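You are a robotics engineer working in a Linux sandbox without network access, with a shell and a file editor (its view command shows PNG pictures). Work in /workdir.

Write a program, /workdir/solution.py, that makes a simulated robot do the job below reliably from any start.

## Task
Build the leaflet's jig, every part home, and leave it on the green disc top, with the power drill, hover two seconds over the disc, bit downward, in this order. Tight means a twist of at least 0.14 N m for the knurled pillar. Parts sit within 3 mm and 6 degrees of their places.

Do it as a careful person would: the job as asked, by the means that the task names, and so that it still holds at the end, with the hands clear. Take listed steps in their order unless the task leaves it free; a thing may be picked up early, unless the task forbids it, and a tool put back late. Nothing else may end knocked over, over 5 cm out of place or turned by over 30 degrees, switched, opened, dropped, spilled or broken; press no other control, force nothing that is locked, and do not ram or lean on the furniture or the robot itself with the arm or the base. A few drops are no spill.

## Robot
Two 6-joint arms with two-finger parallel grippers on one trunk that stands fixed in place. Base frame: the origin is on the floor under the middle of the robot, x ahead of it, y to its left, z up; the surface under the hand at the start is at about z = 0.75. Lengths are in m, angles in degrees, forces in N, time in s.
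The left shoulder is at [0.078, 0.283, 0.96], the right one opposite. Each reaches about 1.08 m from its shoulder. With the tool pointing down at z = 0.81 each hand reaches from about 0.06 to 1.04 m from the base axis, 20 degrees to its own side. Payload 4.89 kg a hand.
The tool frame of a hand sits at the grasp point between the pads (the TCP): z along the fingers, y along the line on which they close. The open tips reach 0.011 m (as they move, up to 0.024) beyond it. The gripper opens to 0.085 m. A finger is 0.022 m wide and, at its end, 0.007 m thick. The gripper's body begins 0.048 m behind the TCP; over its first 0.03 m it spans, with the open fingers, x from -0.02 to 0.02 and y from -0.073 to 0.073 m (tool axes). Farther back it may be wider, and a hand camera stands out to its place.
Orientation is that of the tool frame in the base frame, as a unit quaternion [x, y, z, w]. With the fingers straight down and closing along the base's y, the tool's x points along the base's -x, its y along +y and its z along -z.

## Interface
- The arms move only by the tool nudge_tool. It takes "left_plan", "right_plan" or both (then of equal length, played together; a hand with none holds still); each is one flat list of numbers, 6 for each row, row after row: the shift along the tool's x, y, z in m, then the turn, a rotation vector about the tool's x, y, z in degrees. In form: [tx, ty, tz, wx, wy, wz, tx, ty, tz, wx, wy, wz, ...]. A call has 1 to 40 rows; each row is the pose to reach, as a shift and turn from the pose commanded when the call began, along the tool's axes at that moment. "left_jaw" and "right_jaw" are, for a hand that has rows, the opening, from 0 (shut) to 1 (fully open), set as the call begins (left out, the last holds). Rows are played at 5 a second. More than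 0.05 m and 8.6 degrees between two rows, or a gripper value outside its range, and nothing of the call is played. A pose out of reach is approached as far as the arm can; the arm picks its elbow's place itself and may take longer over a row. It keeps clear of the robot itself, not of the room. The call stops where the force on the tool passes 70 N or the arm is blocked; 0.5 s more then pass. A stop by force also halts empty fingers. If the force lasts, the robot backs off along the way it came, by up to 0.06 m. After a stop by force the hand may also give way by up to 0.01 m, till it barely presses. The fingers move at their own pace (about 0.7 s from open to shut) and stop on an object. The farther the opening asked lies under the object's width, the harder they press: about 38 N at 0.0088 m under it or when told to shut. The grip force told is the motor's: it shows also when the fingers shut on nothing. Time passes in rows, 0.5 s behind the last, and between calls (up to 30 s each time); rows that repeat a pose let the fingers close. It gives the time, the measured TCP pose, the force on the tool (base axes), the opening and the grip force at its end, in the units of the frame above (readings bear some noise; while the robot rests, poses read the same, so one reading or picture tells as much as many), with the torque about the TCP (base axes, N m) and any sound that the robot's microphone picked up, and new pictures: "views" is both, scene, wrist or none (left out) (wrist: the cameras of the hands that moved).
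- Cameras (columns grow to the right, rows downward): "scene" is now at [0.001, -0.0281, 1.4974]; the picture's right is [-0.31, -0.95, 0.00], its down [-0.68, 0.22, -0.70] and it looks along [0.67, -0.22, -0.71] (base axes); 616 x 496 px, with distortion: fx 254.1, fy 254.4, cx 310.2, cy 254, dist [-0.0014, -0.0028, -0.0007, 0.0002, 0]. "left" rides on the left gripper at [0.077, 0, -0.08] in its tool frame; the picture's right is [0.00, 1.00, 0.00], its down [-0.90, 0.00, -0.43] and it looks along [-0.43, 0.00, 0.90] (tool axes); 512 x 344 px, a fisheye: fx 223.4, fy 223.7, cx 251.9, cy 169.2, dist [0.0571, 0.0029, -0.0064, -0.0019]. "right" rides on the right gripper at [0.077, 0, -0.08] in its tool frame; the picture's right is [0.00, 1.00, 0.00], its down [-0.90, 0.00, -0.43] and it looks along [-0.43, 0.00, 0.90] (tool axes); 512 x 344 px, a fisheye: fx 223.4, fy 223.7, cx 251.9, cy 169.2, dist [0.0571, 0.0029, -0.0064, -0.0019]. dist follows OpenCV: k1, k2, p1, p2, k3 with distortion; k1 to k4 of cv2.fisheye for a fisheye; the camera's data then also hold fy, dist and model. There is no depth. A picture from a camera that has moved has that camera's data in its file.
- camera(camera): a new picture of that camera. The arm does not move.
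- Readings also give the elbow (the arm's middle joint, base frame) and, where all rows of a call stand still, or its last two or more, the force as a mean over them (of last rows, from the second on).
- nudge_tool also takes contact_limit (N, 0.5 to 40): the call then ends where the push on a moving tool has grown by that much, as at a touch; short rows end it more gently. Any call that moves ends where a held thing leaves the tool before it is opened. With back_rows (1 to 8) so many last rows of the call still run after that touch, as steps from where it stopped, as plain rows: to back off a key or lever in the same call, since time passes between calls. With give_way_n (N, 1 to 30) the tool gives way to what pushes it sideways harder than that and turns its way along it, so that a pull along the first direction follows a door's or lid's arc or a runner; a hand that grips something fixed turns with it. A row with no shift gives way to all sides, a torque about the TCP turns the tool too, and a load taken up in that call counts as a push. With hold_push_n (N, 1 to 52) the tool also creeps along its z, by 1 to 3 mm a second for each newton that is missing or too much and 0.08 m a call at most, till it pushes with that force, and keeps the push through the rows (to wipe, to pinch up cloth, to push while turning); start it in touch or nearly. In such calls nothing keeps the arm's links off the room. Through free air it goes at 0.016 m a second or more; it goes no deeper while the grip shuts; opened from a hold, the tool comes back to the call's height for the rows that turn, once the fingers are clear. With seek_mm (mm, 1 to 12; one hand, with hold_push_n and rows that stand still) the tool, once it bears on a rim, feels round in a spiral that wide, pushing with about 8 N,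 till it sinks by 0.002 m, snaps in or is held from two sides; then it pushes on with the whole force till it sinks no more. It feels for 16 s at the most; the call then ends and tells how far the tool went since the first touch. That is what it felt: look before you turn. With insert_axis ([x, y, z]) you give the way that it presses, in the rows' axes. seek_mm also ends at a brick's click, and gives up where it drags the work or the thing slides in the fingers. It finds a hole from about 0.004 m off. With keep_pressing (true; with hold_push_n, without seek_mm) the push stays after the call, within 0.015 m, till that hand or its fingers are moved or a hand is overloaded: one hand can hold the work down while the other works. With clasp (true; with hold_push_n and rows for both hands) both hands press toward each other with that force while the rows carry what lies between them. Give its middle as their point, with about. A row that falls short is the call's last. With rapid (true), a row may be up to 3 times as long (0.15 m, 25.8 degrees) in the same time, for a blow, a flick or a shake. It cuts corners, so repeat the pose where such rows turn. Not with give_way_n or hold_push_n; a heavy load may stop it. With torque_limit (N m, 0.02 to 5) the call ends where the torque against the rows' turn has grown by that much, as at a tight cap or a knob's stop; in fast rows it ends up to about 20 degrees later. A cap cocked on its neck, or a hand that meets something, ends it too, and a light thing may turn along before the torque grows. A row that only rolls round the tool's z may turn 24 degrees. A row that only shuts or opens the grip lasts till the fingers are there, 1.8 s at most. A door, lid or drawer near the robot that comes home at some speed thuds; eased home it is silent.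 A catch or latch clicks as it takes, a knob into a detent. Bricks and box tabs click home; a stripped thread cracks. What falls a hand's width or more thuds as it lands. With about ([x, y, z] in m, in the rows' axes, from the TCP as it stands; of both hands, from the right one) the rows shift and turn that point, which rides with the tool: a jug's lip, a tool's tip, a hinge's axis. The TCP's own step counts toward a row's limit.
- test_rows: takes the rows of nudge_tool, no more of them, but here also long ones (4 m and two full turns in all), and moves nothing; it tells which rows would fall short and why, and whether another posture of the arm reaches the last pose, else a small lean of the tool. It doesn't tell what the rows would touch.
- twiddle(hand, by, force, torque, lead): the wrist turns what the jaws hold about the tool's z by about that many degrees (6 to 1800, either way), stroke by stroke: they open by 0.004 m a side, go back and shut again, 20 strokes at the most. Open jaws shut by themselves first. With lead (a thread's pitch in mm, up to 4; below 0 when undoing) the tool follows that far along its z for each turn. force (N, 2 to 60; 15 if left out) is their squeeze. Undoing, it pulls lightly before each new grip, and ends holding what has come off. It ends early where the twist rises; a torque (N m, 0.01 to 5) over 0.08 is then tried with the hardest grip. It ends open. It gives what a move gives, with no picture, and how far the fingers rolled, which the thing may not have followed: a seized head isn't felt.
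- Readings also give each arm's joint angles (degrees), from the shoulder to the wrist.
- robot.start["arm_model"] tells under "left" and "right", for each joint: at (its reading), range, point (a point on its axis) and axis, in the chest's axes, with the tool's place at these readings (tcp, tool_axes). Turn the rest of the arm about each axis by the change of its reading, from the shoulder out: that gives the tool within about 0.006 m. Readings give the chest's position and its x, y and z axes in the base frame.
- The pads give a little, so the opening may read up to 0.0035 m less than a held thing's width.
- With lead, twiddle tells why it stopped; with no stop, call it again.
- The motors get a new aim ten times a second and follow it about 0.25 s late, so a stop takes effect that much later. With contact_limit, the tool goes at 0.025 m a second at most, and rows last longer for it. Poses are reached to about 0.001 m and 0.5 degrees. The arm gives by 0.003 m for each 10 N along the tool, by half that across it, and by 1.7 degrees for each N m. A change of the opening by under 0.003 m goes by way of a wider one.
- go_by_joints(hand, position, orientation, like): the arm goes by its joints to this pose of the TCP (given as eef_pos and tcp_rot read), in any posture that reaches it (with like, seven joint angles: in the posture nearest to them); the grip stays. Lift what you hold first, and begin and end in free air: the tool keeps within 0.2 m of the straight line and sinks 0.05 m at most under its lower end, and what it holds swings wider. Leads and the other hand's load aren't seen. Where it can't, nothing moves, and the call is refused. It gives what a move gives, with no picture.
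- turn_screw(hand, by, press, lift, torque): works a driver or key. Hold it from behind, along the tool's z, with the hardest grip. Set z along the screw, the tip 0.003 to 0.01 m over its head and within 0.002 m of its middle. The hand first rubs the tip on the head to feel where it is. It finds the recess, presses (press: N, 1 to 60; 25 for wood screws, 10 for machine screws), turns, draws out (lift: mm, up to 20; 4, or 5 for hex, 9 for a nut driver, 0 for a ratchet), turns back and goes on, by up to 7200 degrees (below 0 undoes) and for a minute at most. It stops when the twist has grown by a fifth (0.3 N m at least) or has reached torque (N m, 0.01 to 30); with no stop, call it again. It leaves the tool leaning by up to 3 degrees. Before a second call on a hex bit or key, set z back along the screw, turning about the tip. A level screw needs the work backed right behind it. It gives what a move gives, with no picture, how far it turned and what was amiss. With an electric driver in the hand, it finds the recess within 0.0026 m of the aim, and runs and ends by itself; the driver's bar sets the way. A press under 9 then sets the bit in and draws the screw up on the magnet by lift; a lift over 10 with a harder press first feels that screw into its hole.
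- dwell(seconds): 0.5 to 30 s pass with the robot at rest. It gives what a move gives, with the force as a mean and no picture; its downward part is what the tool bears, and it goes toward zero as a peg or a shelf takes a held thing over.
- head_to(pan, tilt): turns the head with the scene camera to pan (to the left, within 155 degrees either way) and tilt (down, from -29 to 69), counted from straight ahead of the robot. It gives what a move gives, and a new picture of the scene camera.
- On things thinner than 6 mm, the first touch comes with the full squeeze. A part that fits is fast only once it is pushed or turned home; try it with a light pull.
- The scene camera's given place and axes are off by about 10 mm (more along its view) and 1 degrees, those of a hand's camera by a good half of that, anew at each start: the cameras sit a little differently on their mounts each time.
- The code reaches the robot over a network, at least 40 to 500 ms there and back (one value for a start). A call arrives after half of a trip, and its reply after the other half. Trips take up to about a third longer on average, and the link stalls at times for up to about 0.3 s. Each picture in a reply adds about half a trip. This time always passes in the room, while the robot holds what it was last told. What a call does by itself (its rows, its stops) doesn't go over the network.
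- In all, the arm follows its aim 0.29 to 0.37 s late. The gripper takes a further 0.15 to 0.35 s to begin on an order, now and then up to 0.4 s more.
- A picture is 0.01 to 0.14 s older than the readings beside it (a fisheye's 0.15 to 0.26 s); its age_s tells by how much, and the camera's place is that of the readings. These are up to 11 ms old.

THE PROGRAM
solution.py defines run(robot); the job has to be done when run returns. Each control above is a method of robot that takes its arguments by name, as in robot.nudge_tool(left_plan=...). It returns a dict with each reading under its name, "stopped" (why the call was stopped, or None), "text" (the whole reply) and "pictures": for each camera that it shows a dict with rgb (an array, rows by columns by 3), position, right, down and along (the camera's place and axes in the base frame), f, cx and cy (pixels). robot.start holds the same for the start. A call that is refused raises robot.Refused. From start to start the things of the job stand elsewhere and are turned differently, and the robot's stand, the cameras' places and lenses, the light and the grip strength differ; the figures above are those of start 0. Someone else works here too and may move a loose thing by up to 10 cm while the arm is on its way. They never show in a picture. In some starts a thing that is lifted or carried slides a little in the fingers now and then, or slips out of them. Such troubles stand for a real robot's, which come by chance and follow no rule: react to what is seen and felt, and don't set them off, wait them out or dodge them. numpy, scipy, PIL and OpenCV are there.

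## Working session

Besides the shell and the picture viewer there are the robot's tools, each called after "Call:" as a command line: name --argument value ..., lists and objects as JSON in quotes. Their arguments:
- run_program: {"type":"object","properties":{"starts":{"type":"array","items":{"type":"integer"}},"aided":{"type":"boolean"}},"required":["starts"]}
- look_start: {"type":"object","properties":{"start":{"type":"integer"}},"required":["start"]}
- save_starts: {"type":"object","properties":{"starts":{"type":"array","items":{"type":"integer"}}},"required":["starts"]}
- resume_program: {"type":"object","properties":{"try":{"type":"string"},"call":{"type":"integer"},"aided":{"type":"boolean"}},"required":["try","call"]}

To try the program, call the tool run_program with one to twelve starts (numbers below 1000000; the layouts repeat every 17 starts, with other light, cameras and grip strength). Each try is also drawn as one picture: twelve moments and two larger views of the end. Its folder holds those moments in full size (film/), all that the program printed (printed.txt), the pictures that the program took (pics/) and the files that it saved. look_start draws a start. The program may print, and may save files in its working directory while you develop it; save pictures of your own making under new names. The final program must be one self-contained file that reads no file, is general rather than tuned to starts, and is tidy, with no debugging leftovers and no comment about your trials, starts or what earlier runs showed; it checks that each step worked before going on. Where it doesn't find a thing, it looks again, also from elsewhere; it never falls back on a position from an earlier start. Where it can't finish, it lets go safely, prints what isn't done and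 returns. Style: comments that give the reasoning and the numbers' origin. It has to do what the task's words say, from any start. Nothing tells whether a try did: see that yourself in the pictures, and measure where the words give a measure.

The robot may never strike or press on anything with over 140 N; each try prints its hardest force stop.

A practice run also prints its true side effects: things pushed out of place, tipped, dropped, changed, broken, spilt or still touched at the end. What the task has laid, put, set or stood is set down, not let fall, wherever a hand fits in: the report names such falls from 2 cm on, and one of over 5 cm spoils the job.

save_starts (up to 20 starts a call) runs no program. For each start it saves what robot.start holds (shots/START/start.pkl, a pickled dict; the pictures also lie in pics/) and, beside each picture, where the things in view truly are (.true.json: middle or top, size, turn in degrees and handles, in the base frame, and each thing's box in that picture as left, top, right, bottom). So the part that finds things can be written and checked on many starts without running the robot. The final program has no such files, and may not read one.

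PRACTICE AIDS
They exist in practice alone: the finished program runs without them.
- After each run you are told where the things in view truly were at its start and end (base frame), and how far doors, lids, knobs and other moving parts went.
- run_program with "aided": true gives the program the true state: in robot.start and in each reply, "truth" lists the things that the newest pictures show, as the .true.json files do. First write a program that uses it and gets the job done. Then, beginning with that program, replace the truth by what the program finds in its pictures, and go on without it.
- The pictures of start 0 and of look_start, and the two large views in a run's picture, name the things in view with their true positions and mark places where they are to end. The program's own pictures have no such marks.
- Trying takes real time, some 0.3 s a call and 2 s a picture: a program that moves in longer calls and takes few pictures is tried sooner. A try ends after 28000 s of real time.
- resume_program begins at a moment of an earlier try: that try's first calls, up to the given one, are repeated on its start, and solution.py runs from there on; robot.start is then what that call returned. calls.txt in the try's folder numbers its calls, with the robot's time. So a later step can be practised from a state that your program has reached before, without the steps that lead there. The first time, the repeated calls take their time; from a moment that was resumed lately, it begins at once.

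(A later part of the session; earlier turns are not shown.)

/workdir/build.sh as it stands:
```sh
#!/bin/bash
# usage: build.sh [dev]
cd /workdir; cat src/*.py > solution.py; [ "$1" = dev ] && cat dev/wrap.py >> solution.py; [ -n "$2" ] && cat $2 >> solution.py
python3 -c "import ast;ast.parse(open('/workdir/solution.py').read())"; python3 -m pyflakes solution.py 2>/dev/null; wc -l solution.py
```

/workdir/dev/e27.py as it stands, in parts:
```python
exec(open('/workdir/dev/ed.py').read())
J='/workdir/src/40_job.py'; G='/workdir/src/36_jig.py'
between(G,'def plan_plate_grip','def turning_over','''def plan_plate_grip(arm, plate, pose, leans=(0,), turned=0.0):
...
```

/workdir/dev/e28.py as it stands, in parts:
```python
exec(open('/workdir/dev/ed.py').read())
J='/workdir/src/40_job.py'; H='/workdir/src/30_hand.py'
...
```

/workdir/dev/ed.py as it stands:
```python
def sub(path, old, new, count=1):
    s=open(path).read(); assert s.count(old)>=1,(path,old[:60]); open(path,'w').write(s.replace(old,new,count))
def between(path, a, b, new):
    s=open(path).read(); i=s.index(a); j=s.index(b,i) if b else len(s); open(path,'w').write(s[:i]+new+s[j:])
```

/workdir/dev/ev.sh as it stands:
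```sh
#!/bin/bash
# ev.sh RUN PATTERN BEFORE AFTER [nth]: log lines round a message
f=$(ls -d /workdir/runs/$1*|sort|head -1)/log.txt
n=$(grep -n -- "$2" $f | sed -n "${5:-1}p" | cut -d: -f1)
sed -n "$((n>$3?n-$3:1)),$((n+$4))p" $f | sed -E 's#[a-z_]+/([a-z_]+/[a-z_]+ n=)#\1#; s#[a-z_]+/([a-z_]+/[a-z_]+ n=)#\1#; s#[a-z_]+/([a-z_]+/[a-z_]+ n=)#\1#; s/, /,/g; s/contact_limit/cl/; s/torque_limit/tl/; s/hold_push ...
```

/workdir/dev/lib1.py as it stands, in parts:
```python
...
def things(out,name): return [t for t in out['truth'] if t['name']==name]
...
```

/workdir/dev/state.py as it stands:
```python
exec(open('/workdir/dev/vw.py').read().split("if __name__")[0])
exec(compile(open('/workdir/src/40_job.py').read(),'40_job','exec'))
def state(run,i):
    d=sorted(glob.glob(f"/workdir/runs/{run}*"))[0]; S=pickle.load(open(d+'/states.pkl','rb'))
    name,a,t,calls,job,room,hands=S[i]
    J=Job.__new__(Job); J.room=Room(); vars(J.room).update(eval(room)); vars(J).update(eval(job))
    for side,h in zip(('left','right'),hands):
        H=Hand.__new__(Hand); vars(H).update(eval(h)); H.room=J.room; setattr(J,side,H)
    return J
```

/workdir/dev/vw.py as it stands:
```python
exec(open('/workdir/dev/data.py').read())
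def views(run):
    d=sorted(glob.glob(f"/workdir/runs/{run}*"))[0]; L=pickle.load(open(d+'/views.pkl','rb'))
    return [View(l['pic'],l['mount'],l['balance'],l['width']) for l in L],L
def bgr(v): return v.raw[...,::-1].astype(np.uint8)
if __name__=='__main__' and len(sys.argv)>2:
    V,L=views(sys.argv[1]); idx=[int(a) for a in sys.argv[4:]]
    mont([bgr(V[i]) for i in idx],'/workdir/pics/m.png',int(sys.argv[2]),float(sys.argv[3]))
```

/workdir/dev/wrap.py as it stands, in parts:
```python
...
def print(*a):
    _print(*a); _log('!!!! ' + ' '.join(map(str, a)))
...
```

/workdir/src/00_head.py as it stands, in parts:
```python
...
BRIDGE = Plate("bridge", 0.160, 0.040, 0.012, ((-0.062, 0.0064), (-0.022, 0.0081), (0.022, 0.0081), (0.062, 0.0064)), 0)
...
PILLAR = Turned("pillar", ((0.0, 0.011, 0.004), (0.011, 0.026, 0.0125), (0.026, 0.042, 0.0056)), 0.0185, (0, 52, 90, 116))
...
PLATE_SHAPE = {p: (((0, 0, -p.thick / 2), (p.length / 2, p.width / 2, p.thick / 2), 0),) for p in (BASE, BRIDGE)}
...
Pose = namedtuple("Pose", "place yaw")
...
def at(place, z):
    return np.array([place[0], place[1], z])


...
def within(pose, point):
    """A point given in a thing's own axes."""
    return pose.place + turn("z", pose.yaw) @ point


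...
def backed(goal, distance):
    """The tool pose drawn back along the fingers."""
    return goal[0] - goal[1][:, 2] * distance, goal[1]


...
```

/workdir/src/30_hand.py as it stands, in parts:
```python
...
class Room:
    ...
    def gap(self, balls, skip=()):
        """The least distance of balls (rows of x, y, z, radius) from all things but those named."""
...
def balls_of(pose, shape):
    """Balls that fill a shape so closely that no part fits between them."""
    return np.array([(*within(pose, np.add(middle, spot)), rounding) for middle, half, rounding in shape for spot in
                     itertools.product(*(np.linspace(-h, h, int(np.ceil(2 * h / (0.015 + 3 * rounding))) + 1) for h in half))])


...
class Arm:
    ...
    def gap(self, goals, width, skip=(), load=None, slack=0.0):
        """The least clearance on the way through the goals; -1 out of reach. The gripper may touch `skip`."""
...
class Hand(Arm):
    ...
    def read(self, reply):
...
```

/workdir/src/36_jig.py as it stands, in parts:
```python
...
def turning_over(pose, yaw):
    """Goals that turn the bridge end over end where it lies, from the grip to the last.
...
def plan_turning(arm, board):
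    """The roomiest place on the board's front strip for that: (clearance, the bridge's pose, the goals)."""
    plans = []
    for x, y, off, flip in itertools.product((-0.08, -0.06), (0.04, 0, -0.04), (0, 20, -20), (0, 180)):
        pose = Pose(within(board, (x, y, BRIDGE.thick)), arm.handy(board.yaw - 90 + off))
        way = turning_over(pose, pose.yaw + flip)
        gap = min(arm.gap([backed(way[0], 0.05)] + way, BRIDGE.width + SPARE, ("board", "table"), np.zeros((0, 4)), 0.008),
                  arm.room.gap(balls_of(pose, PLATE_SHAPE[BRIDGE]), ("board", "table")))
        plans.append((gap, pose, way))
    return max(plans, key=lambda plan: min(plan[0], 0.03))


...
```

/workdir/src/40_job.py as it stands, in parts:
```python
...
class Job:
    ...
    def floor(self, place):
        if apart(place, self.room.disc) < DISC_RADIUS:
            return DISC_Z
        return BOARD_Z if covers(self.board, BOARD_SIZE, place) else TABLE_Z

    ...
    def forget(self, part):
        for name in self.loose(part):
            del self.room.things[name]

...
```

Call:
run_program --starts '[37,40,48]' --aided true

```text
start 37: the program ran to its end; ended at 603 s after 269 calls; force stops 0; side effects: none; picture: runs/025_start37/film.png
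truly, at the start (base frame, m): green disc top top [0.754, -0.404, 0.997], turned 2.0 degrees; jig base middle [0.765, 0.26, 0.777], turned -90.0 degrees; jig bridge middle [0.682, 0.26, 0.776], turned -90.0 degrees; knurled pillar middle [0.526, 0.236, 0.771], turned -79.0 degrees; drill bush middle [0.605, 0.225, 0.77], turned 0.0 degrees; knurled pillar middle [0.505, 0.09, 0.771], turned 124.0 degrees; drill bush middle [0.516, 0.313, 0.762], turned 115.0 degrees; power drill middle [0.851, 0.038, 0.888], turned 151.0 degrees; round green disc middle [0.755, -0.404, 0.888], turned 2.0 degrees
truly, at the end (base frame, m): green disc top top [0.754, -0.404, 0.997], turned 2.0 degrees; jig base middle [0.767, 0.277, 0.777], turned -91.0 degrees; jig bridge middle [0.767, 0.277, 0.804], turned -91.0 degrees; knurled pillar middle [0.768, 0.339, 0.794], turned -41.0 degrees; drill bush middle [0.768, 0.299, 0.81], turned -91.0 degrees; knurled pillar middle [0.765, 0.215, 0.794], turned 78.0 degrees; drill bush middle [0.767, 0.255, 0.81], turned 22.0 degrees; power drill middle [0.851, 0.038, 0.888], turned 151.0 degrees; round green disc middle [0.755, -0.404, 0.888], turned 2.0 degrees
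truly, parts that move: drill chuck turns from 0 (shut) to 360 (open) degrees: 0 at the start, 0 to 0 on the way, 0 at the end; drill torque collar turns from 0 (shut) to 240 (open) degrees: 240 at the start, 240 to 240 on the way, 240 at the end; drill speed switch slides from 0 (shut) to 12 (open) mm: 0 at the start, 0 to 0 on the way, 0 at the end; drill trigger slides from 0 (shut) to 9 (open) mm: -0 at the start, -0 to -0 on the way, -0 at the end; battery release button turns from 0 (shut) to 12 (open) degrees: -0 at the start, -0 to -0 on the way, -0 at the end; drill direction switch slides from -5 (shut) to 5 (open) mm: 5 at the start, 5 to 5 on the way, 5 at the end
fit bridge: there is no room to turn the bridge over

start 40: the program ran to its end; ended at 712 s after 315 calls; force stops 0; side effects: none; picture: runs/025_start40/film.png
truly, at the start (base frame, m): green disc top top [0.712, -0.388, 0.997], turned 0.0 degrees; jig base middle [0.715, 0.26, 0.777], turned -90.0 degrees; jig bridge middle [0.632, 0.26, 0.776], turned -90.0 degrees; knurled pillar middle [0.554, 0.035, 0.771], turned 152.0 degrees; drill bush middle [0.477, 0.119, 0.762], turned 41.0 degrees; knurled pillar middle [0.469, 0.288, 0.771], turned -160.0 degrees; drill bush middle [0.555, 0.165, 0.77], turned 0.0 degrees; power drill middle [0.806, 0.046, 0.888], turned 164.0 degrees; round green disc middle [0.713, -0.388, 0.888], turned 0.0 degrees; drill chuck middle [0.686, 0.081, 0.948], turned to 0.0 degrees (shut 0.0, open 360.0); drill torque collar middle [0.723, 0.071, 0.948], turned to 240.0 degrees (shut 0.0, open 240.0); drill speed switch middle [0.791, 0.05, 0.982], slid to 0.0 (shut 0.0, open 0.012)
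truly, at the end (base frame, m): green disc top top [0.712, -0.388, 0.997], turned 0.0 degrees; jig base middle [0.706, 0.264, 0.777], turned -99.0 degrees; jig bridge middle [0.706, 0.264, 0.804], turned -99.0 degrees; knurled pillar middle [0.696, 0.203, 0.794], turned 107.0 degrees; drill bush middle [0.702, 0.242, 0.81], turned -61.0 degrees; knurled pillar middle [0.716, 0.325, 0.794], turned -131.0 degrees; drill bush middle [0.709, 0.286, 0.81], turned -99.0 degrees; power drill middle [0.806, 0.046, 0.888], turned 164.0 degrees; round green disc middle [0.713, -0.388, 0.888], turned 0.0 degrees
truly, parts that move: drill chuck turns from 0 (shut) to 360 (open) degrees: 0 at the start, 0 to 0 on the way, 0 at the end; drill torque collar turns from 0 (shut) to 240 (open) degrees: 240 at the start, 240 to 240 on the way, 240 at the end; drill speed switch slides from 0 (shut) to 12 (open) mm: 0 at the start, 0 to 0 on the way, 0 at the end; drill trigger slides from 0 (shut) to 9 (open) mm: -0 at the start, -0 to -0 on the way, -0 at the end; battery release button turns from 0 (shut) to 12 (open) degrees: -0 at the start, -0 to -0 on the way, -0 at the end; drill direction switch slides from -5 (shut) to 5 (open) mm: 5 at the start, 5 to 5 on the way, 5 at the end
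fit bridge: the bridge lay face down

start 48: the program ran to its end; ended at 724 s after 313 calls; force stops 0; side effects: none; picture: runs/025_start48/film.png
truly, at the start (base frame, m): green disc top top [0.831, -0.414, 0.997], turned 0.0 degrees; jig base middle [0.815, 0.26, 0.777], turned -90.0 degrees; jig bridge middle [0.732, 0.26, 0.776], turned -90.0 degrees; knurled pillar middle [0.655, 0.355, 0.78], turned 0.0 degrees; drill bush middle [0.573, 0.27, 0.762], turned 156.0 degrees; knurled pillar middle [0.655, 0.295, 0.78], turned 0.0 degrees; drill bush middle [0.581, 0.127, 0.762], turned 143.0 degrees; power drill middle [0.856, 0.017, 0.888], turned 147.0 degrees; round green disc middle [0.832, -0.414, 0.888], turned 0.0 degrees
truly, at the end (base frame, m): green disc top top [0.831, -0.414, 0.997], turned 0.0 degrees; jig base middle [0.821, 0.258, 0.777], turned -102.0 degrees; jig bridge middle [0.821, 0.258, 0.804], turned -102.0 degrees; knurled pillar middle [0.808, 0.198, 0.794], turned -42.0 degrees; drill bush middle [0.826, 0.279, 0.81], turned 56.0 degrees; knurled pillar middle [0.834, 0.319, 0.794], turned 88.0 degrees; drill bush middle [0.817, 0.236, 0.81], turned 43.0 degrees; power drill middle [0.856, 0.017, 0.888], turned 147.0 degrees; round green disc middle [0.832, -0.414, 0.888], turned 0.0 degrees
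truly, parts that move: drill chuck turns from 0 (shut) to 360 (open) degrees: 0 at the start, 0 to 0 on the way, 0 at the end; drill torque collar turns from 0 (shut) to 240 (open) degrees: 240 at the start, 240 to 240 on the way, 240 at the end; drill speed switch slides from 0 (shut) to 12 (open) mm: 0 at the start, 0 to 0 on the way, 0 at the end; drill trigger slides from 0 (shut) to 9 (open) mm: -0 at the start, -0 to -0 on the way, -0 at the end; battery release button turns from 0 (shut) to 12 (open) degrees: -0 at the start, -0 to -0 on the way, -0 at the end; drill direction switch slides from -5 (shut) to 5 (open) mm: 5 at the start, 5 to 5 on the way, 5 at the end
fit bridge: the bridge lay face down
```

```bash
cd /workdir && for r in 37 40 48; do echo == $r; grep -E "TIGHT|face|!!!!|over_seat [-0-9N]|snap|====" runs/025_start$r/log.txt | cut -c1-130; done
```

```text
== 37
==== survey () t=0.0
==== fit_pillar (0,) t=63.7
      TIGHT True 0.11 0.13 0.14 0.14 0.15 0.13 0.21 0.17 0.2 0.23
      over_seat -0.0
==== fit_pillar (3,) t=249.2
      TIGHT True 0.21 0.26 0.29 0.23 0.32
      over_seat -0.0
==== fit_bridge () t=396.7
      face 0.97 -0.19
!!!! fit bridge: there is no room to turn the bridge over
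      face 0.97 -0.20
==== fit_bush (1,) t=471.9
524.1 l fit_bush/enter/rest n=4 {'hold_push_n': 8, 'seek_mm': 4} p=[0.7677, 0.2986, 0.8363] yaw=-91.5 lean=0.2 F=[-1.4, 0.3, 4.0] 
      over_seat -0.9
==== fit_bush (2,) t=538.0
584.8 l fit_bush/enter/feel/go n=13 {'contact_limit': 4} p=[0.767, 0.2546, 0.8392] yaw=-91.1 lean=0.5 F=[-0.6, -0.2, -1.5] T=[0.03
      over_seat -1.0
==== <lambda> () t=598.6
==== <lambda> () t=598.6
==== return_drill () t=598.6
==== clear_hands () t=598.6
== 40
==== survey () t=0.0
==== fit_pillar (0,) t=62.5
      TIGHT True 0.11 0.09 0.1 0.09 0.15 0.14 0.12 0.15 0.17 0.19 0.21 0.19
      over_seat -0.0
==== fit_pillar (3,) t=211.5
      TIGHT True 0.25 0.22 0.24 0.24 0.19
      over_seat -0.0
==== fit_bridge () t=350.9
      face 0.95 -0.26
      face -0.15 0.27
      face 0.31 -0.21
!!!! fit bridge: the bridge lay face down
      face -0.15 0.86
==== fit_bush (1,) t=571.7
626.2 l fit_bush/enter/rest n=4 {'hold_push_n': 8, 'seek_mm': 4} p=[0.7093, 0.2865, 0.8366] yaw=-98.1 lean=1.0 F=[-0.7, -0.6, 5.2]
      over_seat -1.1
==== fit_bush (2,) t=638.7
695.5 l fit_bush/enter/rest n=4 {'hold_push_n': 8, 'seek_mm': 4} p=[0.702, 0.244, 0.8348] yaw=-98.3 lean=0.7 F=[-0.3, -0.3, 5.9] T
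      over_seat -0.7
==== <lambda> () t=708.7
==== <lambda> () t=708.7
==== return_drill () t=708.7
==== clear_hands () t=708.7
== 48
==== survey () t=0.0
==== fit_pillar (0,) t=65.5
      TIGHT True 0.09 0.11 0.13 0.1 0.15 0.16 0.17 0.2 0.23 0.19
      over_seat -0.2
==== fit_pillar (3,) t=212.9
      TIGHT True 0.09 0.13 0.17 0.17 0.17 0.21 0.19
      over_seat -0.0
==== fit_bridge () t=359.1
      face 0.97 -0.16
      face -0.15 0.24
      face 0.24 -0.25
!!!! fit bridge: the bridge lay face down
      face -0.22 0.84
==== fit_bush (1,) t=592.5
651.2 l fit_bush/enter/rest n=4 {'hold_push_n': 8, 'seek_mm': 4} p=[0.8256, 0.2793, 0.8363] yaw=-101.8 lean=0.4 F=[-1.1, 0.5, 5.4]
      over_seat -1.0
==== fit_bush (2,) t=664.2
706.5 l fit_bush/enter/feel/go n=15 {'contact_limit': 4} p=[0.816, 0.2344, 0.8364] yaw=-101.9 lean=0.2 F=[0.0, -0.4, -1.8] T=[-0.0
      over_seat -1.1
==== <lambda> () t=720.3
==== <lambda> () t=720.3
==== return_drill () t=720.3
==== clear_hands () t=720.3
```

```bash
cd /workdir && cat > dev/q11.py <<'EOF'
exec(open('/workdir/dev/state.py').read())
for run in ('025_start37','019_start36'):
    J=state(run,3); h=J.left; J.forget(PILLAR); J.room.things.pop('bridge')
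    print({k:np.round((v[0].place-J.board.place),3).tolist() for k,v in J.room.things.items()})
    res=[]
    for x,y,off,flip in itertools.product((-0.2,-0.17,-0.085,-0.06,-0.035,-0.02),(0.08,0.04,0,-0.04),(0,20,-20),(0,180)):
        pl=within(J.board,(x,y,0)); p=Pose(at(pl,J.floor(pl)+BRIDGE.thick),J.board.yaw-90+off)
        if len({J.floor(within(p,(s*0.075,t*0.02,0))) for s in (1,-1) for t in (1,-1)})>1: continue
        way=turning_over(p,p.yaw+flip); w=[backed(way[0],0.05)]+way
        sk=('board','table') if x>-0.1 else ('table',)
        res.append((round(min(h.gap(w,0.056,sk,np.zeros((0,4)),0.008),h.room.gap(balls_of(p,PLATE_SHAPE[BRIDGE]),sk)),3),x,y,off,flip))
    print(run,sorted(res,reverse=True)[:14],flush=True)
EOF
OMP_NUM_THREADS=1 python3 dev/q11.py; python3 dev/vw.py 025_start37 2 1.3 2 3 4 5
```

```text
{'board': [0.0, 0.0, 0.0], 'drill': [0.162, -0.223, -0.02], 'bush 1': [-0.086, -0.036, 0.018], 'bush 2': [-0.173, 0.052, -0.002], 'base': [0.076, 0.016, 0.014]}
025_start37 [(0.017, -0.035, 0.04, 20, 0), (0.014, -0.02, 0.04, 20, 0), (0.009, -0.2, 0, 20, 0), (0.008, -0.02, 0.04, 0, 0), (0.007, -0.02, 0.04, -20, 0), (0.006, -0.2, 0, 20, 180), (0.003, -0.2, -0.04, 20, 0), (0.001, -0.035, 0.04, 0, 0), (0.001, -0.2, 0.08, -20, 180), (0.001, -0.2, 0.08, -20, 0), (0.001, -0.2, -0.04, -20, 180), (0.001, -0.2, -0.04, -20, 0), (-0.001, -0.02, 0, 20, 0), (-0.001, -0.06, 0.04, 20, 0)]
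{'board': [0.0, 0.0, 0.0], 'drill': [0.262, -0.168, -0.02], 'bush 1': [-0.086, -0.095, 0.007], 'bush 2': [-0.182, 0.088, 0.007], 'base': [0.066, 0.056, 0.014]}
019_start36 [(0.04, -0.085, 0.04, 0, 0), (0.035, -0.06, 0.04, 0, 0), (0.032, -0.2, -0.04, 0, 180), (0.017, -0.06, 0.04, 20, 0), (0.017, -0.085, 0.04, 0, 180), (0.016, -0.2, -0.04, -20, 180), (0.014, -0.02, 0.04, 0, 180), (0.013, -0.06, 0.04, -20, 180), (0.012, -0.035, 0.04, 0, 0), (0.012, -0.06, 0.04, 20, 180), (0.011, -0.035, 0, 0, 0), (0.011, -0.06, 0.04, 0, 180), (0.009, -0.035, 0.04, 0, 180), (0.009, -0.035, 0, 20, 0)]
```

View /workdir/pics/m.png

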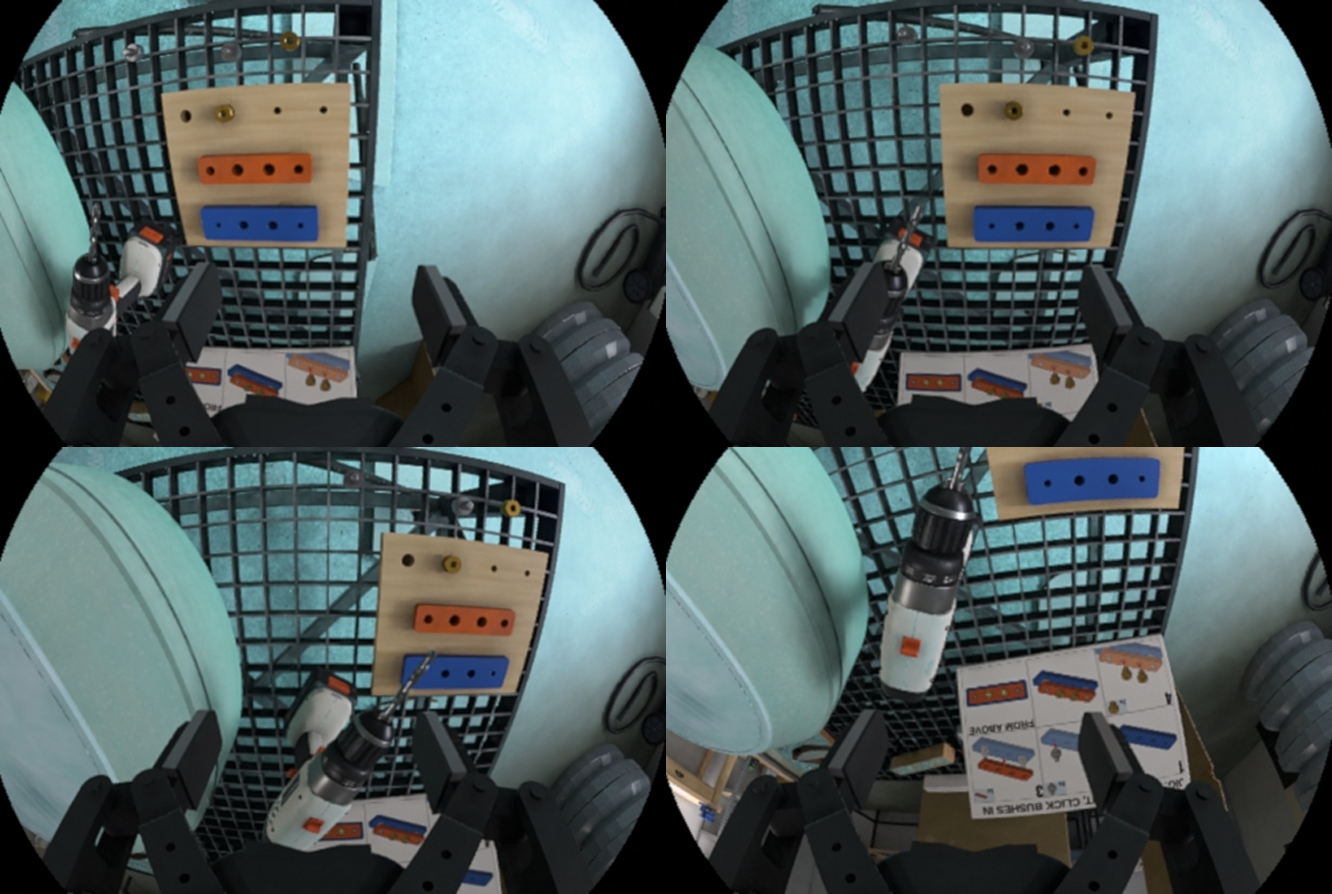

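```bash
cd /workdir && python3 - <<'EOF'
exec(open('/workdir/dev/ed.py').read())
G='/workdir/src/36_jig.py'
sub(G,'itertools.product((-0.08, -0.06), (0.04, 0, -0.04), (0, 20, -20), (0, 180))','itertools.product((-0.08, -0.06, -0.035, -0.02), (0.04, 0, -0.04), (0, 20, -20), (0, 180))')
sub(G,"The roomiest place on the board's front strip for that","The roomiest place on the board for that")
EOF
cp -r src src_v21; ./build.sh dev
```

```text
1954 solution.py
```

Call:
run_program --starts '[53,54,57,43,44,45,51,55]' --aided true

```text
start 53: the program ran to its end; ended at 994 s after 387 calls; force stops 0; side effects: none; picture: runs/026_start53/film.png
truly, at the start (base frame, m): green disc top top [0.824, -0.497, 0.997], turned 1.0 degrees; jig base middle [0.815, 0.21, 0.777], turned -90.0 degrees; jig bridge middle [0.732, 0.21, 0.776], turned -90.0 degrees; knurled pillar middle [0.655, 0.305, 0.78], turned 0.0 degrees; drill bush middle [0.558, 0.302, 0.762], turned -72.0 degrees; knurled pillar middle [0.588, 0.068, 0.771], turned -81.0 degrees; drill bush middle [0.655, 0.115, 0.77], turned 0.0 degrees; power drill middle [1.003, 0.042, 0.888], turned 157.0 degrees; round green disc middle [0.824, -0.497, 0.888], turned 1.0 degrees
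truly, at the end (base frame, m): green disc top top [0.824, -0.497, 0.997], turned 1.0 degrees; jig base middle [0.814, -0.59, 1.004], turned -6.0 degrees; jig bridge middle [0.814, -0.59, 1.032], turned -6.0 degrees; knurled pillar middle [0.752, -0.583, 1.022], turned 123.0 degrees; drill bush middle [0.836, -0.593, 1.038], turned -73.0 degrees; drill bush middle [0.792, -0.588, 1.038], turned -7.0 degrees; power drill middle [0.998, 0.045, 0.888], turned 157.0 degrees; round green disc middle [0.824, -0.497, 0.888], turned 1.0 degrees
truly, parts that move: drill chuck turns from 0 (shut) to 360 (open) degrees: 0 at the start, 0 to 0 on the way, -0 at the end; drill torque collar turns from 0 (shut) to 240 (open) degrees: 240 at the start, 240 to 240 on the way, 240 at the end; drill speed switch slides from 0 (shut) to 12 (open) mm: 0 at the start, 0 to 0 on the way, 0 at the end; drill trigger slides from 0 (shut) to 9 (open) mm: -0 at the start, -0 to -0 on the way, -0 at the end; battery release button turns from 0 (shut) to 12 (open) degrees: -0 at the start, -0 to -0 on the way, -0 at the end; drill direction switch slides from -5 (shut) to 5 (open) mm: 5 at the start, 5 to 5 on the way, 5 at the end
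fit pillar: the pillar 2 slipped out of the fingers
fit bridge: there is no room to grip the bridge

start 54: the program ran to its end; ended at 876 s after 392 calls; force stops 0; side effects: none; picture: runs/026_start54/film.png
truly, at the start (base frame, m): green disc top top [0.754, -0.404, 0.997], turned 2.0 degrees; jig base middle [0.765, 0.26, 0.777], turned -90.0 degrees; jig bridge middle [0.682, 0.26, 0.776], turned -90.0 degrees; knurled pillar middle [0.526, 0.236, 0.771], turned -79.0 degrees; drill bush middle [0.605, 0.225, 0.77], turned 0.0 degrees; knurled pillar middle [0.505, 0.09, 0.771], turned 124.0 degrees; drill bush middle [0.516, 0.313, 0.762], turned 115.0 degrees; power drill middle [0.851, 0.038, 0.888], turned 151.0 degrees; round green disc middle [0.755, -0.404, 0.888], turned 2.0 degrees; drill chuck middle [0.743, 0.099, 0.948], turned to 0.0 degrees (shut 0.0, open 360.0)
truly, at the end (base frame, m): green disc top top [0.754, -0.404, 0.997], turned 2.0 degrees; jig base middle [0.767, -0.51, 1.004], turned 0.0 degrees; jig bridge middle [0.767, -0.511, 1.032], turned 0.0 degrees; knurled pillar middle [0.705, -0.51, 1.022], turned 135.0 degrees; drill bush middle [0.745, -0.511, 1.038], turned 1.0 degrees; drill bush middle [0.789, -0.511, 1.038], turned 112.0 degrees; power drill middle [0.852, 0.039, 0.888], turned 151.0 degrees; round green disc middle [0.755, -0.404, 0.888], turned 2.0 degrees
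truly, parts that move: drill chuck turns from 0 (shut) to 360 (open) degrees: 0 at the start, 0 to 0 on the way, -0 at the end; drill torque collar turns from 0 (shut) to 240 (open) degrees: 240 at the start, 240 to 240 on the way, 240 at the end; drill speed switch slides from 0 (shut) to 12 (open) mm: 0 at the start, 0 to 0 on the way, 0 at the end; drill trigger slides from 0 (shut) to 9 (open) mm: -0 at the start, -0 to -0 on the way, -0 at the end; battery release button turns from 0 (shut) to 12 (open) degrees: -0 at the start, -0 to -0 on the way, -0 at the end; drill direction switch slides from -5 (shut) to 5 (open) mm: 5 at the start, 5 to 5 on the way, 5 at the end

start 57: the program ran to its end; ended at 876 s after 366 calls; force stops 0; side effects: none; picture: runs/026_start57/film.png
truly, at the start (base frame, m): green disc top top [0.712, -0.388, 0.997], turned 0.0 degrees; jig base middle [0.715, 0.26, 0.777], turned -90.0 degrees; jig bridge middle [0.632, 0.26, 0.776], turned -90.0 degrees; knurled pillar middle [0.554, 0.035, 0.771], turned 152.0 degrees; drill bush middle [0.477, 0.119, 0.762], turned 41.0 degrees; knurled pillar middle [0.469, 0.288, 0.771], turned -160.0 degrees; drill bush middle [0.555, 0.165, 0.77], turned 0.0 degrees; power drill middle [0.806, 0.046, 0.888], turned 164.0 degrees; round green disc middle [0.713, -0.388, 0.888], turned 0.0 degrees; drill chuck middle [0.686, 0.081, 0.948], turned to 0.0 degrees (shut 0.0, open 360.0); drill torque collar middle [0.723, 0.071, 0.948], turned to 240.0 degrees (shut 0.0, open 240.0); drill speed switch middle [0.791, 0.05, 0.982], slid to 0.0 (shut 0.0, open 0.012)
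truly, at the end (base frame, m): green disc top top [0.712, -0.388, 0.997], turned 0.0 degrees; jig base middle [0.716, -0.487, 1.004], turned 2.0 degrees; jig bridge middle [0.716, -0.487, 1.032], turned 2.0 degrees; knurled pillar middle [0.778, -0.485, 1.022], turned -143.0 degrees; drill bush middle [0.738, -0.487, 1.038], turned 42.0 degrees; knurled pillar middle [0.654, -0.489, 1.022], turned -65.0 degrees; drill bush middle [0.694, -0.488, 1.038], turned 2.0 degrees; power drill middle [0.804, 0.046, 0.888], turned 163.0 degrees; round green disc middle [0.713, -0.388, 0.888], turned 0.0 degrees
truly, parts that move: drill chuck turns from 0 (shut) to 360 (open) degrees: 0 at the start, 0 to 0 on the way, 0 at the end; drill torque collar turns from 0 (shut) to 240 (open) degrees: 240 at the start, 240 to 240 on the way, 240 at the end; drill speed switch slides from 0 (shut) to 12 (open) mm: 0 at the start, 0 to 0 on the way, 0 at the end; drill trigger slides from 0 (shut) to 9 (open) mm: -0 at the start, -0 to -0 on the way, -0 at the end; battery release button turns from 0 (shut) to 12 (open) degrees: -0 at the start, -0 to -0 on the way, -0 at the end; drill direction switch slides from -5 (shut) to 5 (open) mm: 5 at the start, 5 to 5 on the way, 5 at the end
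jig to disc: the base slipped out of the fingers

start 43: the program ran to its end; ended at 692 s after 326 calls; force stops 0; side effects: none; picture: runs/026_start43/film.png
truly, at the start (base frame, m): green disc top top [0.775, -0.36, 0.997], turned 3.0 degrees; jig base middle [0.765, 0.26, 0.777], turned -90.0 degrees; jig bridge middle [0.682, 0.26, 0.776], turned -90.0 degrees; knurled pillar middle [0.605, 0.355, 0.78], turned 0.0 degrees; drill bush middle [0.546, 0.061, 0.762], turned -2.0 degrees; knurled pillar middle [0.605, 0.295, 0.78], turned 0.0 degrees; drill bush middle [0.505, 0.187, 0.762], turned -106.0 degrees; power drill middle [0.956, 0.083, 0.888], turned -164.0 degrees; round green disc middle [0.775, -0.36, 0.888], turned 3.0 degrees
truly, at the end (base frame, m): green disc top top [0.775, -0.36, 0.997], turned 3.0 degrees; jig base middle [0.792, -0.447, 1.004], turned 4.0 degrees; jig bridge middle [0.792, -0.448, 1.032], turned 4.0 degrees; drill bush middle [0.814, -0.446, 1.038], turned 1.0 degrees; knurled pillar middle [0.73, -0.452, 1.022], turned -168.0 degrees; drill bush middle [0.77, -0.45, 1.038], turned -107.0 degrees; power drill middle [0.954, 0.086, 0.888], turned -164.0 degrees; round green disc middle [0.775, -0.36, 0.888], turned 3.0 degrees
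truly, parts that move: drill chuck turns from 0 (shut) to 360 (open) degrees: 0 at the start, 0 to 0 on the way, 0 at the end; drill torque collar turns from 0 (shut) to 240 (open) degrees: 240 at the start, 240 to 240 on the way, 240 at the end; battery release button turns from 0 (shut) to 12 (open) degrees: -0 at the start, -0 to -0 on the way, -0 at the end; drill trigger slides from 0 (shut) to 9 (open) mm: -0 at the start, -0 to -0 on the way, -0 at the end; drill speed switch slides from 0 (shut) to 12 (open) mm: 0 at the start, 0 to 0 on the way, 0 at the end; drill direction switch slides from -5 (shut) to 5 (open) mm: 5 at the start, 5 to 5 on the way, 5 at the end

start 44: the program ran to its end; ended at 981 s after 360 calls; force stops 0; side effects: none; picture: runs/026_start44/film.png
truly, at the start (base frame, m): green disc top top [0.764, -0.382, 0.997], turned 1.0 degrees; jig base middle [0.765, 0.26, 0.777], turned -90.0 degrees; jig bridge middle [0.682, 0.26, 0.776], turned -90.0 degrees; knurled pillar middle [0.514, 0.24, 0.771], turned 105.0 degrees; drill bush middle [0.529, 0.07, 0.762], turned -48.0 degrees; knurled pillar middle [0.605, 0.295, 0.78], turned 0.0 degrees; drill bush middle [0.505, 0.356, 0.762], turned 32.0 degrees; power drill middle [0.951, 0.043, 0.888], turned 161.0 degrees; round green disc middle [0.764, -0.382, 0.888], turned 1.0 degrees
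truly, at the end (base frame, m): green disc top top [0.764, -0.382, 0.997], turned 1.0 degrees; jig base middle [0.765, 0.267, 0.777], turned -96.0 degrees; jig bridge middle [0.687, 0.265, 0.776], turned -89.0 degrees; knurled pillar middle [0.51, 0.278, 0.771], turned -99.0 degrees; drill bush middle [0.529, 0.07, 0.762], turned -48.0 degrees; knurled pillar middle [0.771, 0.328, 0.794], turned 32.0 degrees; drill bush middle [0.505, 0.356, 0.762], turned 32.0 degrees; power drill middle [0.951, 0.043, 0.888], turned 161.0 degrees; round green disc middle [0.764, -0.382, 0.888], turned 1.0 degrees
truly, parts that move: drill chuck turns from 0 (shut) to 360 (open) degrees: 0 at the start, 0 to 0 on the way, 0 at the end; drill torque collar turns from 0 (shut) to 240 (open) degrees: 240 at the start, 240 to 240 on the way, 240 at the end; drill speed switch slides from 0 (shut) to 12 (open) mm: 0 at the start, 0 to 0 on the way, 0 at the end; drill trigger slides from 0 (shut) to 9 (open) mm: -0 at the start, -0 to -0 on the way, -0 at the end; battery release button turns from 0 (shut) to 12 (open) degrees: -0 at the start, -0 to -0 on the way, -0 at the end; drill direction switch slides from -5 (shut) to 5 (open) mm: 5 at the start, 5 to 5 on the way, 5 at the end
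fit pillar: the pillar 1 did not go in
fit pillar: the pillar 1 did not go in
fit pillar: the pillar 1 did not go in
fit pillar: the pillar 1 did not go in
fit pillar: the pillar 1 did not go in
fit pillar: the pillar 1 did not go in
fit pillar: the pillar 1 did not go in
fit pillar: the pillar 1 did not go in
Not done: fit pillar, fit bridge, fit bush, fit bush, jig to disc, hover drill

start 45: the program ran to its end; ended at 833 s after 360 calls; force stops 0; side effects: none; picture: runs/026_start45/film.png
truly, at the start (base frame, m): green disc top top [0.756, -0.433, 0.997], turned 2.0 degrees; jig base middle [0.765, 0.26, 0.777], turned -90.0 degrees; jig bridge middle [0.682, 0.26, 0.776], turned -90.0 degrees; knurled pillar middle [0.489, 0.335, 0.771], turned -150.0 degrees; drill bush middle [0.527, 0.142, 0.762], turned 80.0 degrees; knurled pillar middle [0.511, 0.402, 0.771], turned 26.0 degrees; drill bush middle [0.5, 0.193, 0.762], turned -101.0 degrees; power drill middle [0.918, 0.062, 0.888], turned 176.0 degrees; round green disc middle [0.757, -0.433, 0.888], turned 2.0 degrees
truly, at the end (base frame, m): green disc top top [0.756, -0.433, 0.997], turned 2.0 degrees; jig base middle [0.751, -0.522, 1.004], turned -1.0 degrees; jig bridge middle [0.751, -0.522, 1.032], turned -2.0 degrees; drill bush middle [0.729, -0.521, 1.038], turned 111.0 degrees; knurled pillar middle [0.689, -0.521, 1.022], turned 123.0 degrees; drill bush middle [0.773, -0.522, 1.038], turned -103.0 degrees; power drill middle [0.918, 0.062, 0.888], turned 176.0 degrees; round green disc middle [0.757, -0.433, 0.888], turned 2.0 degrees
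truly, parts that move: drill chuck turns from 0 (shut) to 360 (open) degrees: 0 at the start, 0 to 0 on the way, 0 at the end; drill torque collar turns from 0 (shut) to 240 (open) degrees: 240 at the start, 240 to 240 on the way, 240 at the end; drill speed switch slides from 0 (shut) to 12 (open) mm: 0 at the start, 0 to 0 on the way, 0 at the end; drill trigger slides from 0 (shut) to 9 (open) mm: -0 at the start, -0 to -0 on the way, -0 at the end; battery release button turns from 0 (shut) to 12 (open) degrees: -0 at the start, -0 to -0 on the way, -0 at the end; drill direction switch slides from -5 (shut) to 5 (open) mm: 5 at the start, 5 to 5 on the way, 5 at the end

start 51: the program ran to its end; ended at 1068 s after 508 calls; force stops 0; side effects: none; picture: runs/026_start51/film.png
truly, at the start (base frame, m): green disc top top [0.735, -0.425, 0.997], turned -1.0 degrees; jig base middle [0.715, 0.26, 0.777], turned -90.0 degrees; jig bridge middle [0.632, 0.26, 0.776], turned -90.0 degrees; knurled pillar middle [0.555, 0.355, 0.78], turned 0.0 degrees; drill bush middle [0.521, 0.032, 0.762], turned 64.0 degrees; knurled pillar middle [0.463, 0.342, 0.771], turned 148.0 degrees; drill bush middle [0.448, 0.207, 0.762], turned -125.0 degrees; power drill middle [0.861, 0.141, 0.888], turned 173.0 degrees; round green disc middle [0.736, -0.425, 0.888], turned -1.0 degrees; drill chuck middle [0.738, 0.156, 0.948], turned to 0.0 degrees (shut 0.0, open 360.0)
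truly, at the end (base frame, m): green disc top top [0.735, -0.425, 0.997], turned -1.0 degrees; jig base middle [0.735, -0.518, 1.004], turned -1.0 degrees; jig bridge middle [0.735, -0.518, 1.032], turned -1.0 degrees; knurled pillar middle [0.673, -0.517, 1.022], turned 129.0 degrees; drill bush middle [0.757, -0.518, 1.038], turned 67.0 degrees; drill bush middle [0.713, -0.518, 1.038], turned -176.0 degrees; power drill middle [0.862, 0.137, 0.888], turned 172.0 degrees; round green disc middle [0.736, -0.425, 0.888], turned -1.0 degrees
truly, parts that move: drill chuck turns from 0 (shut) to 360 (open) degrees: 0 at the start, 0 to 0 on the way, -0 at the end; drill torque collar turns from 0 (shut) to 240 (open) degrees: 240 at the start, 240 to 240 on the way, 240 at the end; drill speed switch slides from 0 (shut) to 12 (open) mm: 0 at the start, 0 to 0 on the way, 0 at the end; drill trigger slides from 0 (shut) to 9 (open) mm: -0 at the start, -0 to -0 on the way, -0 at the end; battery release button turns from 0 (shut) to 12 (open) degrees: -0 at the start, -0 to -0 on the way, -0 at the end; drill direction switch slides from -5 (shut) to 5 (open) mm: 5 at the start, 5 to 5 on the way, 5 at the end
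fit pillar: the pillar 1 slipped out of the fingers
fit bridge: there is no room to grip the bridge
fit bridge: the bridge slipped out of the fingers
fit bush: the bush 1 slipped out of the fingers
fit bush: the bush 2 slipped out of the fingers
jig to disc: the base slipped out of the fingers

start 55: the program ran to its end; ended at 749 s after 349 calls; force stops 0; side effects: none; picture: runs/026_start55/film.png
truly, at the start (base frame, m): green disc top top [0.811, -0.526, 0.997], turned -2.0 degrees; jig base middle [0.815, 0.11, 0.777], turned -90.0 degrees; jig bridge middle [0.732, 0.11, 0.776], turned -90.0 degrees; knurled pillar middle [0.616, -0.095, 0.771], turned -62.0 degrees; drill bush middle [0.585, 0.076, 0.762], turned -20.0 degrees; knurled pillar middle [0.536, 0.203, 0.771], turned 114.0 degrees; drill bush middle [0.655, 0.015, 0.77], turned 0.0 degrees; power drill middle [0.968, -0.051, 0.888], turned 165.0 degrees; round green disc middle [0.812, -0.526, 0.888], turned -2.0 degrees
truly, at the end (base frame, m): green disc top top [0.811, -0.526, 0.997], turned -2.0 degrees; jig base middle [0.801, -0.619, 1.004], turned 172.0 degrees; jig bridge middle [0.801, -0.619, 1.032], turned 172.0 degrees; knurled pillar middle [0.74, -0.61, 1.022], turned 159.0 degrees; drill bush middle [0.779, -0.616, 1.038], turned 150.0 degrees; drill bush middle [0.822, -0.622, 1.038], turned 174.0 degrees; power drill middle [0.97, -0.05, 0.888], turned 166.0 degrees; round green disc middle [0.812, -0.526, 0.888], turned -2.0 degrees
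truly, parts that move: drill chuck turns from 0 (shut) to 360 (open) degrees: 0 at the start, 0 to 0 on the way, 0 at the end; drill torque collar turns from 0 (shut) to 240 (open) degrees: 240 at the start, 240 to 240 on the way, 240 at the end; drill speed switch slides from 0 (shut) to 12 (open) mm: 0 at the start, 0 to 0 on the way, 0 at the end; drill trigger slides from 0 (shut) to 9 (open) mm: -0 at the start, -0 to -0 on the way, -0 at the end; battery release button turns from 0 (shut) to 12 (open) degrees: -0 at the start, -0 to -0 on the way, -0 at the end; drill direction switch slides from -5 (shut) to 5 (open) mm: 5 at the start, 5 to 5 on the way, 5 at the end
fit bridge: there is no room to grip the bridge
```

```bash
cd /workdir; W=210 dev/ev.sh 026_start44 "did not go in" 50 22 1
```

```text
212.4 l over_seat/go n=4  p=[0.7652,0.3183,0.8691] yaw=31.6 lean=0.0 F=[-0.3,-0.4,-0.6] T=[0.01,0.01,0.0] w=0.0002 g=21.0 
over_seat 0.1
==== fit_pillar (3,) t=212.4
216.9 l travel/go n=17  p=[0.683,0.2118,0.869] yaw=-89.8 lean=0.2 F=[0.5,0.2,0.3] T=[0.0,0.02,0.01] w=0.0002 g=21.3 
219.5 l look_at/rest n=3 0.085 p=[0.683,0.2118,0.8689] yaw=-90.2 lean=0.2 F=[-0.2,-0.1,-0.1] T=[0.04,0.02,-0.02] w=0.085 g=0.1 
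view 18
TRUE jig base [0.764,0.26,0.777] yaw -93.0 tilt 0
TRUE knurled pillar [0.766,0.321,0.794] yaw 35.0 tilt 0
match_plate [0.683,0.2585,0.782] -90.1 [0.88,0.34,0.39,0.88]
221.7 l travel/go n=3  p=[0.766,0.2091,0.8707] yaw=-90.2 lean=0.2 F=[0.2,0.2,0.4] T=[0.02,0.01,0.02] w=0.085 g=0.2 
view 19
TRUE knurled pillar [0.514,0.24,0.771] yaw 105.0 tilt 0
match_plate [0.7647,0.2581,0.784] -92.5 [0.74,0.42,0.35,0.74]
227.1 l travel/go n=13  p=[0.5929,0.2421,0.8577] yaw=0.0 lean=0.1 F=[0.1,1.2,-0.3] T=[-0.03,0.04,-0.02] w=0.085 g=0.0 
view 20
230.0 l travel/go n=7  p=[0.5103,0.2456,0.8358] yaw=-45.2 lean=0.3 F=[0.3,0.1,0.6] T=[0.01,0.0,-0.05] w=0.085 g=0.1 
view 21
TRUE knurled pillar [0.517,0.288,0.771] yaw -107.0 tilt 179
fit_part [0.515,0.2392,0.7685] tilt 0 az 0 [0.34,0.02] 
235.8 l travel/go n=7  p=[0.6232,0.3369,1.0575] yaw=-0.2 lean=0.2 F=[-0.1,0.3,-0.7] T=[0.03,0.02,0.0] w=0.085 g=0.1 
view 22
TRUE knurled pillar [0.517,0.288,0.771] yaw -107.0 tilt 180
TRUE knurled pillar [0.766,0.321,0.794] yaw 35.0 tilt 0
238.3 l travel/go n=5  p=[0.6207,0.1795,1.0515] yaw=-0.2 lean=0.2 F=[0.4,0.3,0.1] T=[0.02,0.0,0.0] w=0.085 g=0.0 
view 23
240.9 l travel/go n=5  p=[0.6219,0.0376,1.0537] yaw=-0.2 lean=0.2 F=[-0.3,0.1,-0.2] T=[0.01,0.01,0.05] w=0.085 g=0.1 
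view 24
spot_board [0.6915,0.2585,0.77] 0.0 
spot_parts [[0.517,0.293],[0.85,0.191],[0.849,0.237],[0.556,0.347]] 
spot_parts [[0.507,0.356],[0.529,0.071]] 
245.3 l travel/go n=9  p=[0.592,0.2924,0.8589] yaw=-0.2 lean=0.3 F=[0.4,0.1,-0.8] T=[0.02,0.03,-0.02] w=0.085 g=0.0 
view 25
248.2 l travel/go n=7  p=[0.5118,0.2971,0.8368] yaw=-44.8 lean=0.3 F=[0.6,0.5,-0.3] T=[-0.01,0.0,-0.02] w=0.085 g=0.0 
view 26
fit_part [0.5187,0.2865,0.7685] tilt 0 az 0 [0.31,0.25] 
254.5 l travel/go n=7 0.046 p=[0.5198,0.2866,0.8368] yaw=-0.1 lean=0.1 F=[0.2,0.2,-0.1] T=[-0.01,0.03,0.01] w=0.046 g=0.1 
view 27
score approach_part 0.30
256.4 l approach_part/go n=2  p=[0.5192,0.287,0.8174] yaw=-0.2 lean=0.1 F=[-0.5,-0.3,0.4] T=[0.04,0.01,-0.01] w=0.046 g=0.0 
259.8 l feel/go n=12 {'cl': 6} p=[0.5188,0.2863,0.7863] yaw=-0.2 lean=0.1 F=[0.3,0.6,-1.2] T=[0.04,0.01,0.01] w=0.046 g=0.0 
262.6 l grasp/rest n=3 0.016 p=[0.5188,0.2863,0.7863] yaw=-0.2 lean=0.1 F=[-0.1,-0.0,0.2] T=[-0.02,-0.02,0.01] w=0.0248 g=25.4 
264.4 l carry_low/go n=2  p=[0.5189,0.2864,0.7932] yaw=-0.2 lean=0.1 F=[0.4,-0.3,-0.6] T=[0.01,0.01,-0.04] w=0.0248 g=24.9 
272.4 l carry_low/go n=20 {'cl': 4} p=[0.6664,0.2321,0.8313] yaw=-27.4 lean=0.2 F=[0.3,0.1,-1.0] T=[-0.02,0.02,0.02] w=0.0248 g=25.5 
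277.8 l carry_low/go n=14 {'cl': 4} p=[0.7626,0.1954,0.8331] yaw=-45.2 lean=0.2 F=[-0.3,0.8,-1.8] T=[0.0,0.01,0.0] w=0.0248 g=25.7 
view 28
TRUE knurled pillar [0.761,0.197,0.818] yaw -151.0 tilt 179
match_plate [0.7648,0.2583,0.784] -92.5 [0.53,0.22,0.26,0.53]
280.1 l enter/go n=2  p=[0.7625,0.1954,0.833] yaw=-45.2 lean=0.2 F=[-0.2,0.4,-0.4] T=[0.04,0.03,-0.01] w=0.0248 g=25.7 
282.2 l feel/go n=9 {'cl': 4} p=[0.7614,0.1955,0.8204] yaw=-45.2 lean=0.2 F=[0.2,0.3,1.2] T=[0.0,-0.01,0.04] w=0.0248 g=25.2 ["row 7: touch
299.8 l enter/rest n=4 {'push': 6,'seek_mm': 4} p=[0.7627,0.1954,0.8189] yaw=-46.2 lean=0.6 F=[-0.2,0.3,5.2] T=[0.12,-0.06,0.0] w=0.0245 g=25.5 ['the left tool went since the first touch: [0.0012,-0.0001,-0.001
!!!! fit pillar: the pillar 1 did not go in
304.5 l put_back/go n=18  p=[0.6268,0.2421,0.8253] yaw=-19.6 lean=0.6 F=[-0.3,-0.2,-0.1] T=[-0.02,-0.02,-0.03] w=0.0245 g=25.3 
308.5 l put_back/go n=15  p=[0.5264,0.2795,0.8033] yaw=-0.3 lean=0.6 F=[0.1,0.2,-2.2] T=[0.01,0.01,-0.02] w=0.0245 g=25.3 
309.9 l set_down/go n=2  p=[0.5179,0.2852,0.8041] yaw=1.3 lean=0.5 F=[-0.6,0.4,-1.0] T=[-0.03,-0.01,-0.02] w=0.0245 g=25.1 
312.4 l feel/go n=11 {'cl': 3} p=[0.5182,0.2858,0.786] yaw=1.3 lean=0.6 F=[0.4,-0.4,0.8] T=[-0.02,0.01,0.01] w=0.0245 g=25.9 ["row 8: touch
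314.7 l let_go/rest n=3 0.046 p=[0.5182,0.2858,0.786] yaw=1.3 lean=0.5 F=[-0.1,0.0,0.0] T=[0.0,0.05,0.02] w=0.0463 g=0.0 
316.2 l withdraw/go n=3  p=[0.5158,0.2857,0.8248] yaw=1.3 lean=0.5 F=[-0.2,-0.1,-0.7] T=[0.01,0.01,-0.04] w=0.0463 g=0.1 
320.0 l travel/go n=13  p=[0.6834,0.212,0.8693] yaw=-90.2 lean=0.2 F=[0.0,0.4,0.3] T=[0.02,0.01,-0.01] w=0.0463 g=0.0 
322.3 l look_at/rest n=3 0.085 p=[0.6833,0.2121,0.8693] yaw=-90.0 lean=0.2 F=[0.0,0.0,0.1] T=[0.01,-0.02,-0.03] w=0.0852 g=0.3 
view 29
TRUE jig base [0.763,0.259,0.777] yaw -93.0 tilt 0
TRUE knurled pillar [0.515,0.286,0.771] yaw -102.0 tilt 180
match_plate [0.6831,0.2587,0.782] -90.1 [0.9,0.33,0.38,0.9]
324.6 l travel/go n=3  p=[0.7617,0.2094,0.8736] yaw=-92.5 lean=0.2 F=[0.2,-0.7,0.0] T=[0.02,0.0,0.0] w=0.0852 g=0.0 
view 30
match_plate [0.7639,0.2577,0.784] -93.1 [0.76,0.42,0.36,0.76]
329.9 l travel/go n=13  p=[0.6256,0.3406,1.0544] yaw=0.0 lean=0.3 F=[0.3,0.3,-0.1] T=[-0.01,-0.03,-0.01] w=0.0852 g=0.1 
view 31
332.6 l travel/go n=5  p=[0.6237,0.1759,1.0548] yaw=0.0 lean=0.4 F=[-0.2,0.0,0.3] T=[-0.03,-0.02,0.0] w=0.0852 g=0.0 
view 32
335.1 l travel/go n=5  p=[0.6243,0.0392,1.0546] yaw=0.0 lean=0.4 F=[0.2,0.6,0.5] T=[-0.02,0.0,-0.01] w=0.0852 g=0.0 
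view 33
spot_board [0.6915,0.2595,0.77] 0.0 
```

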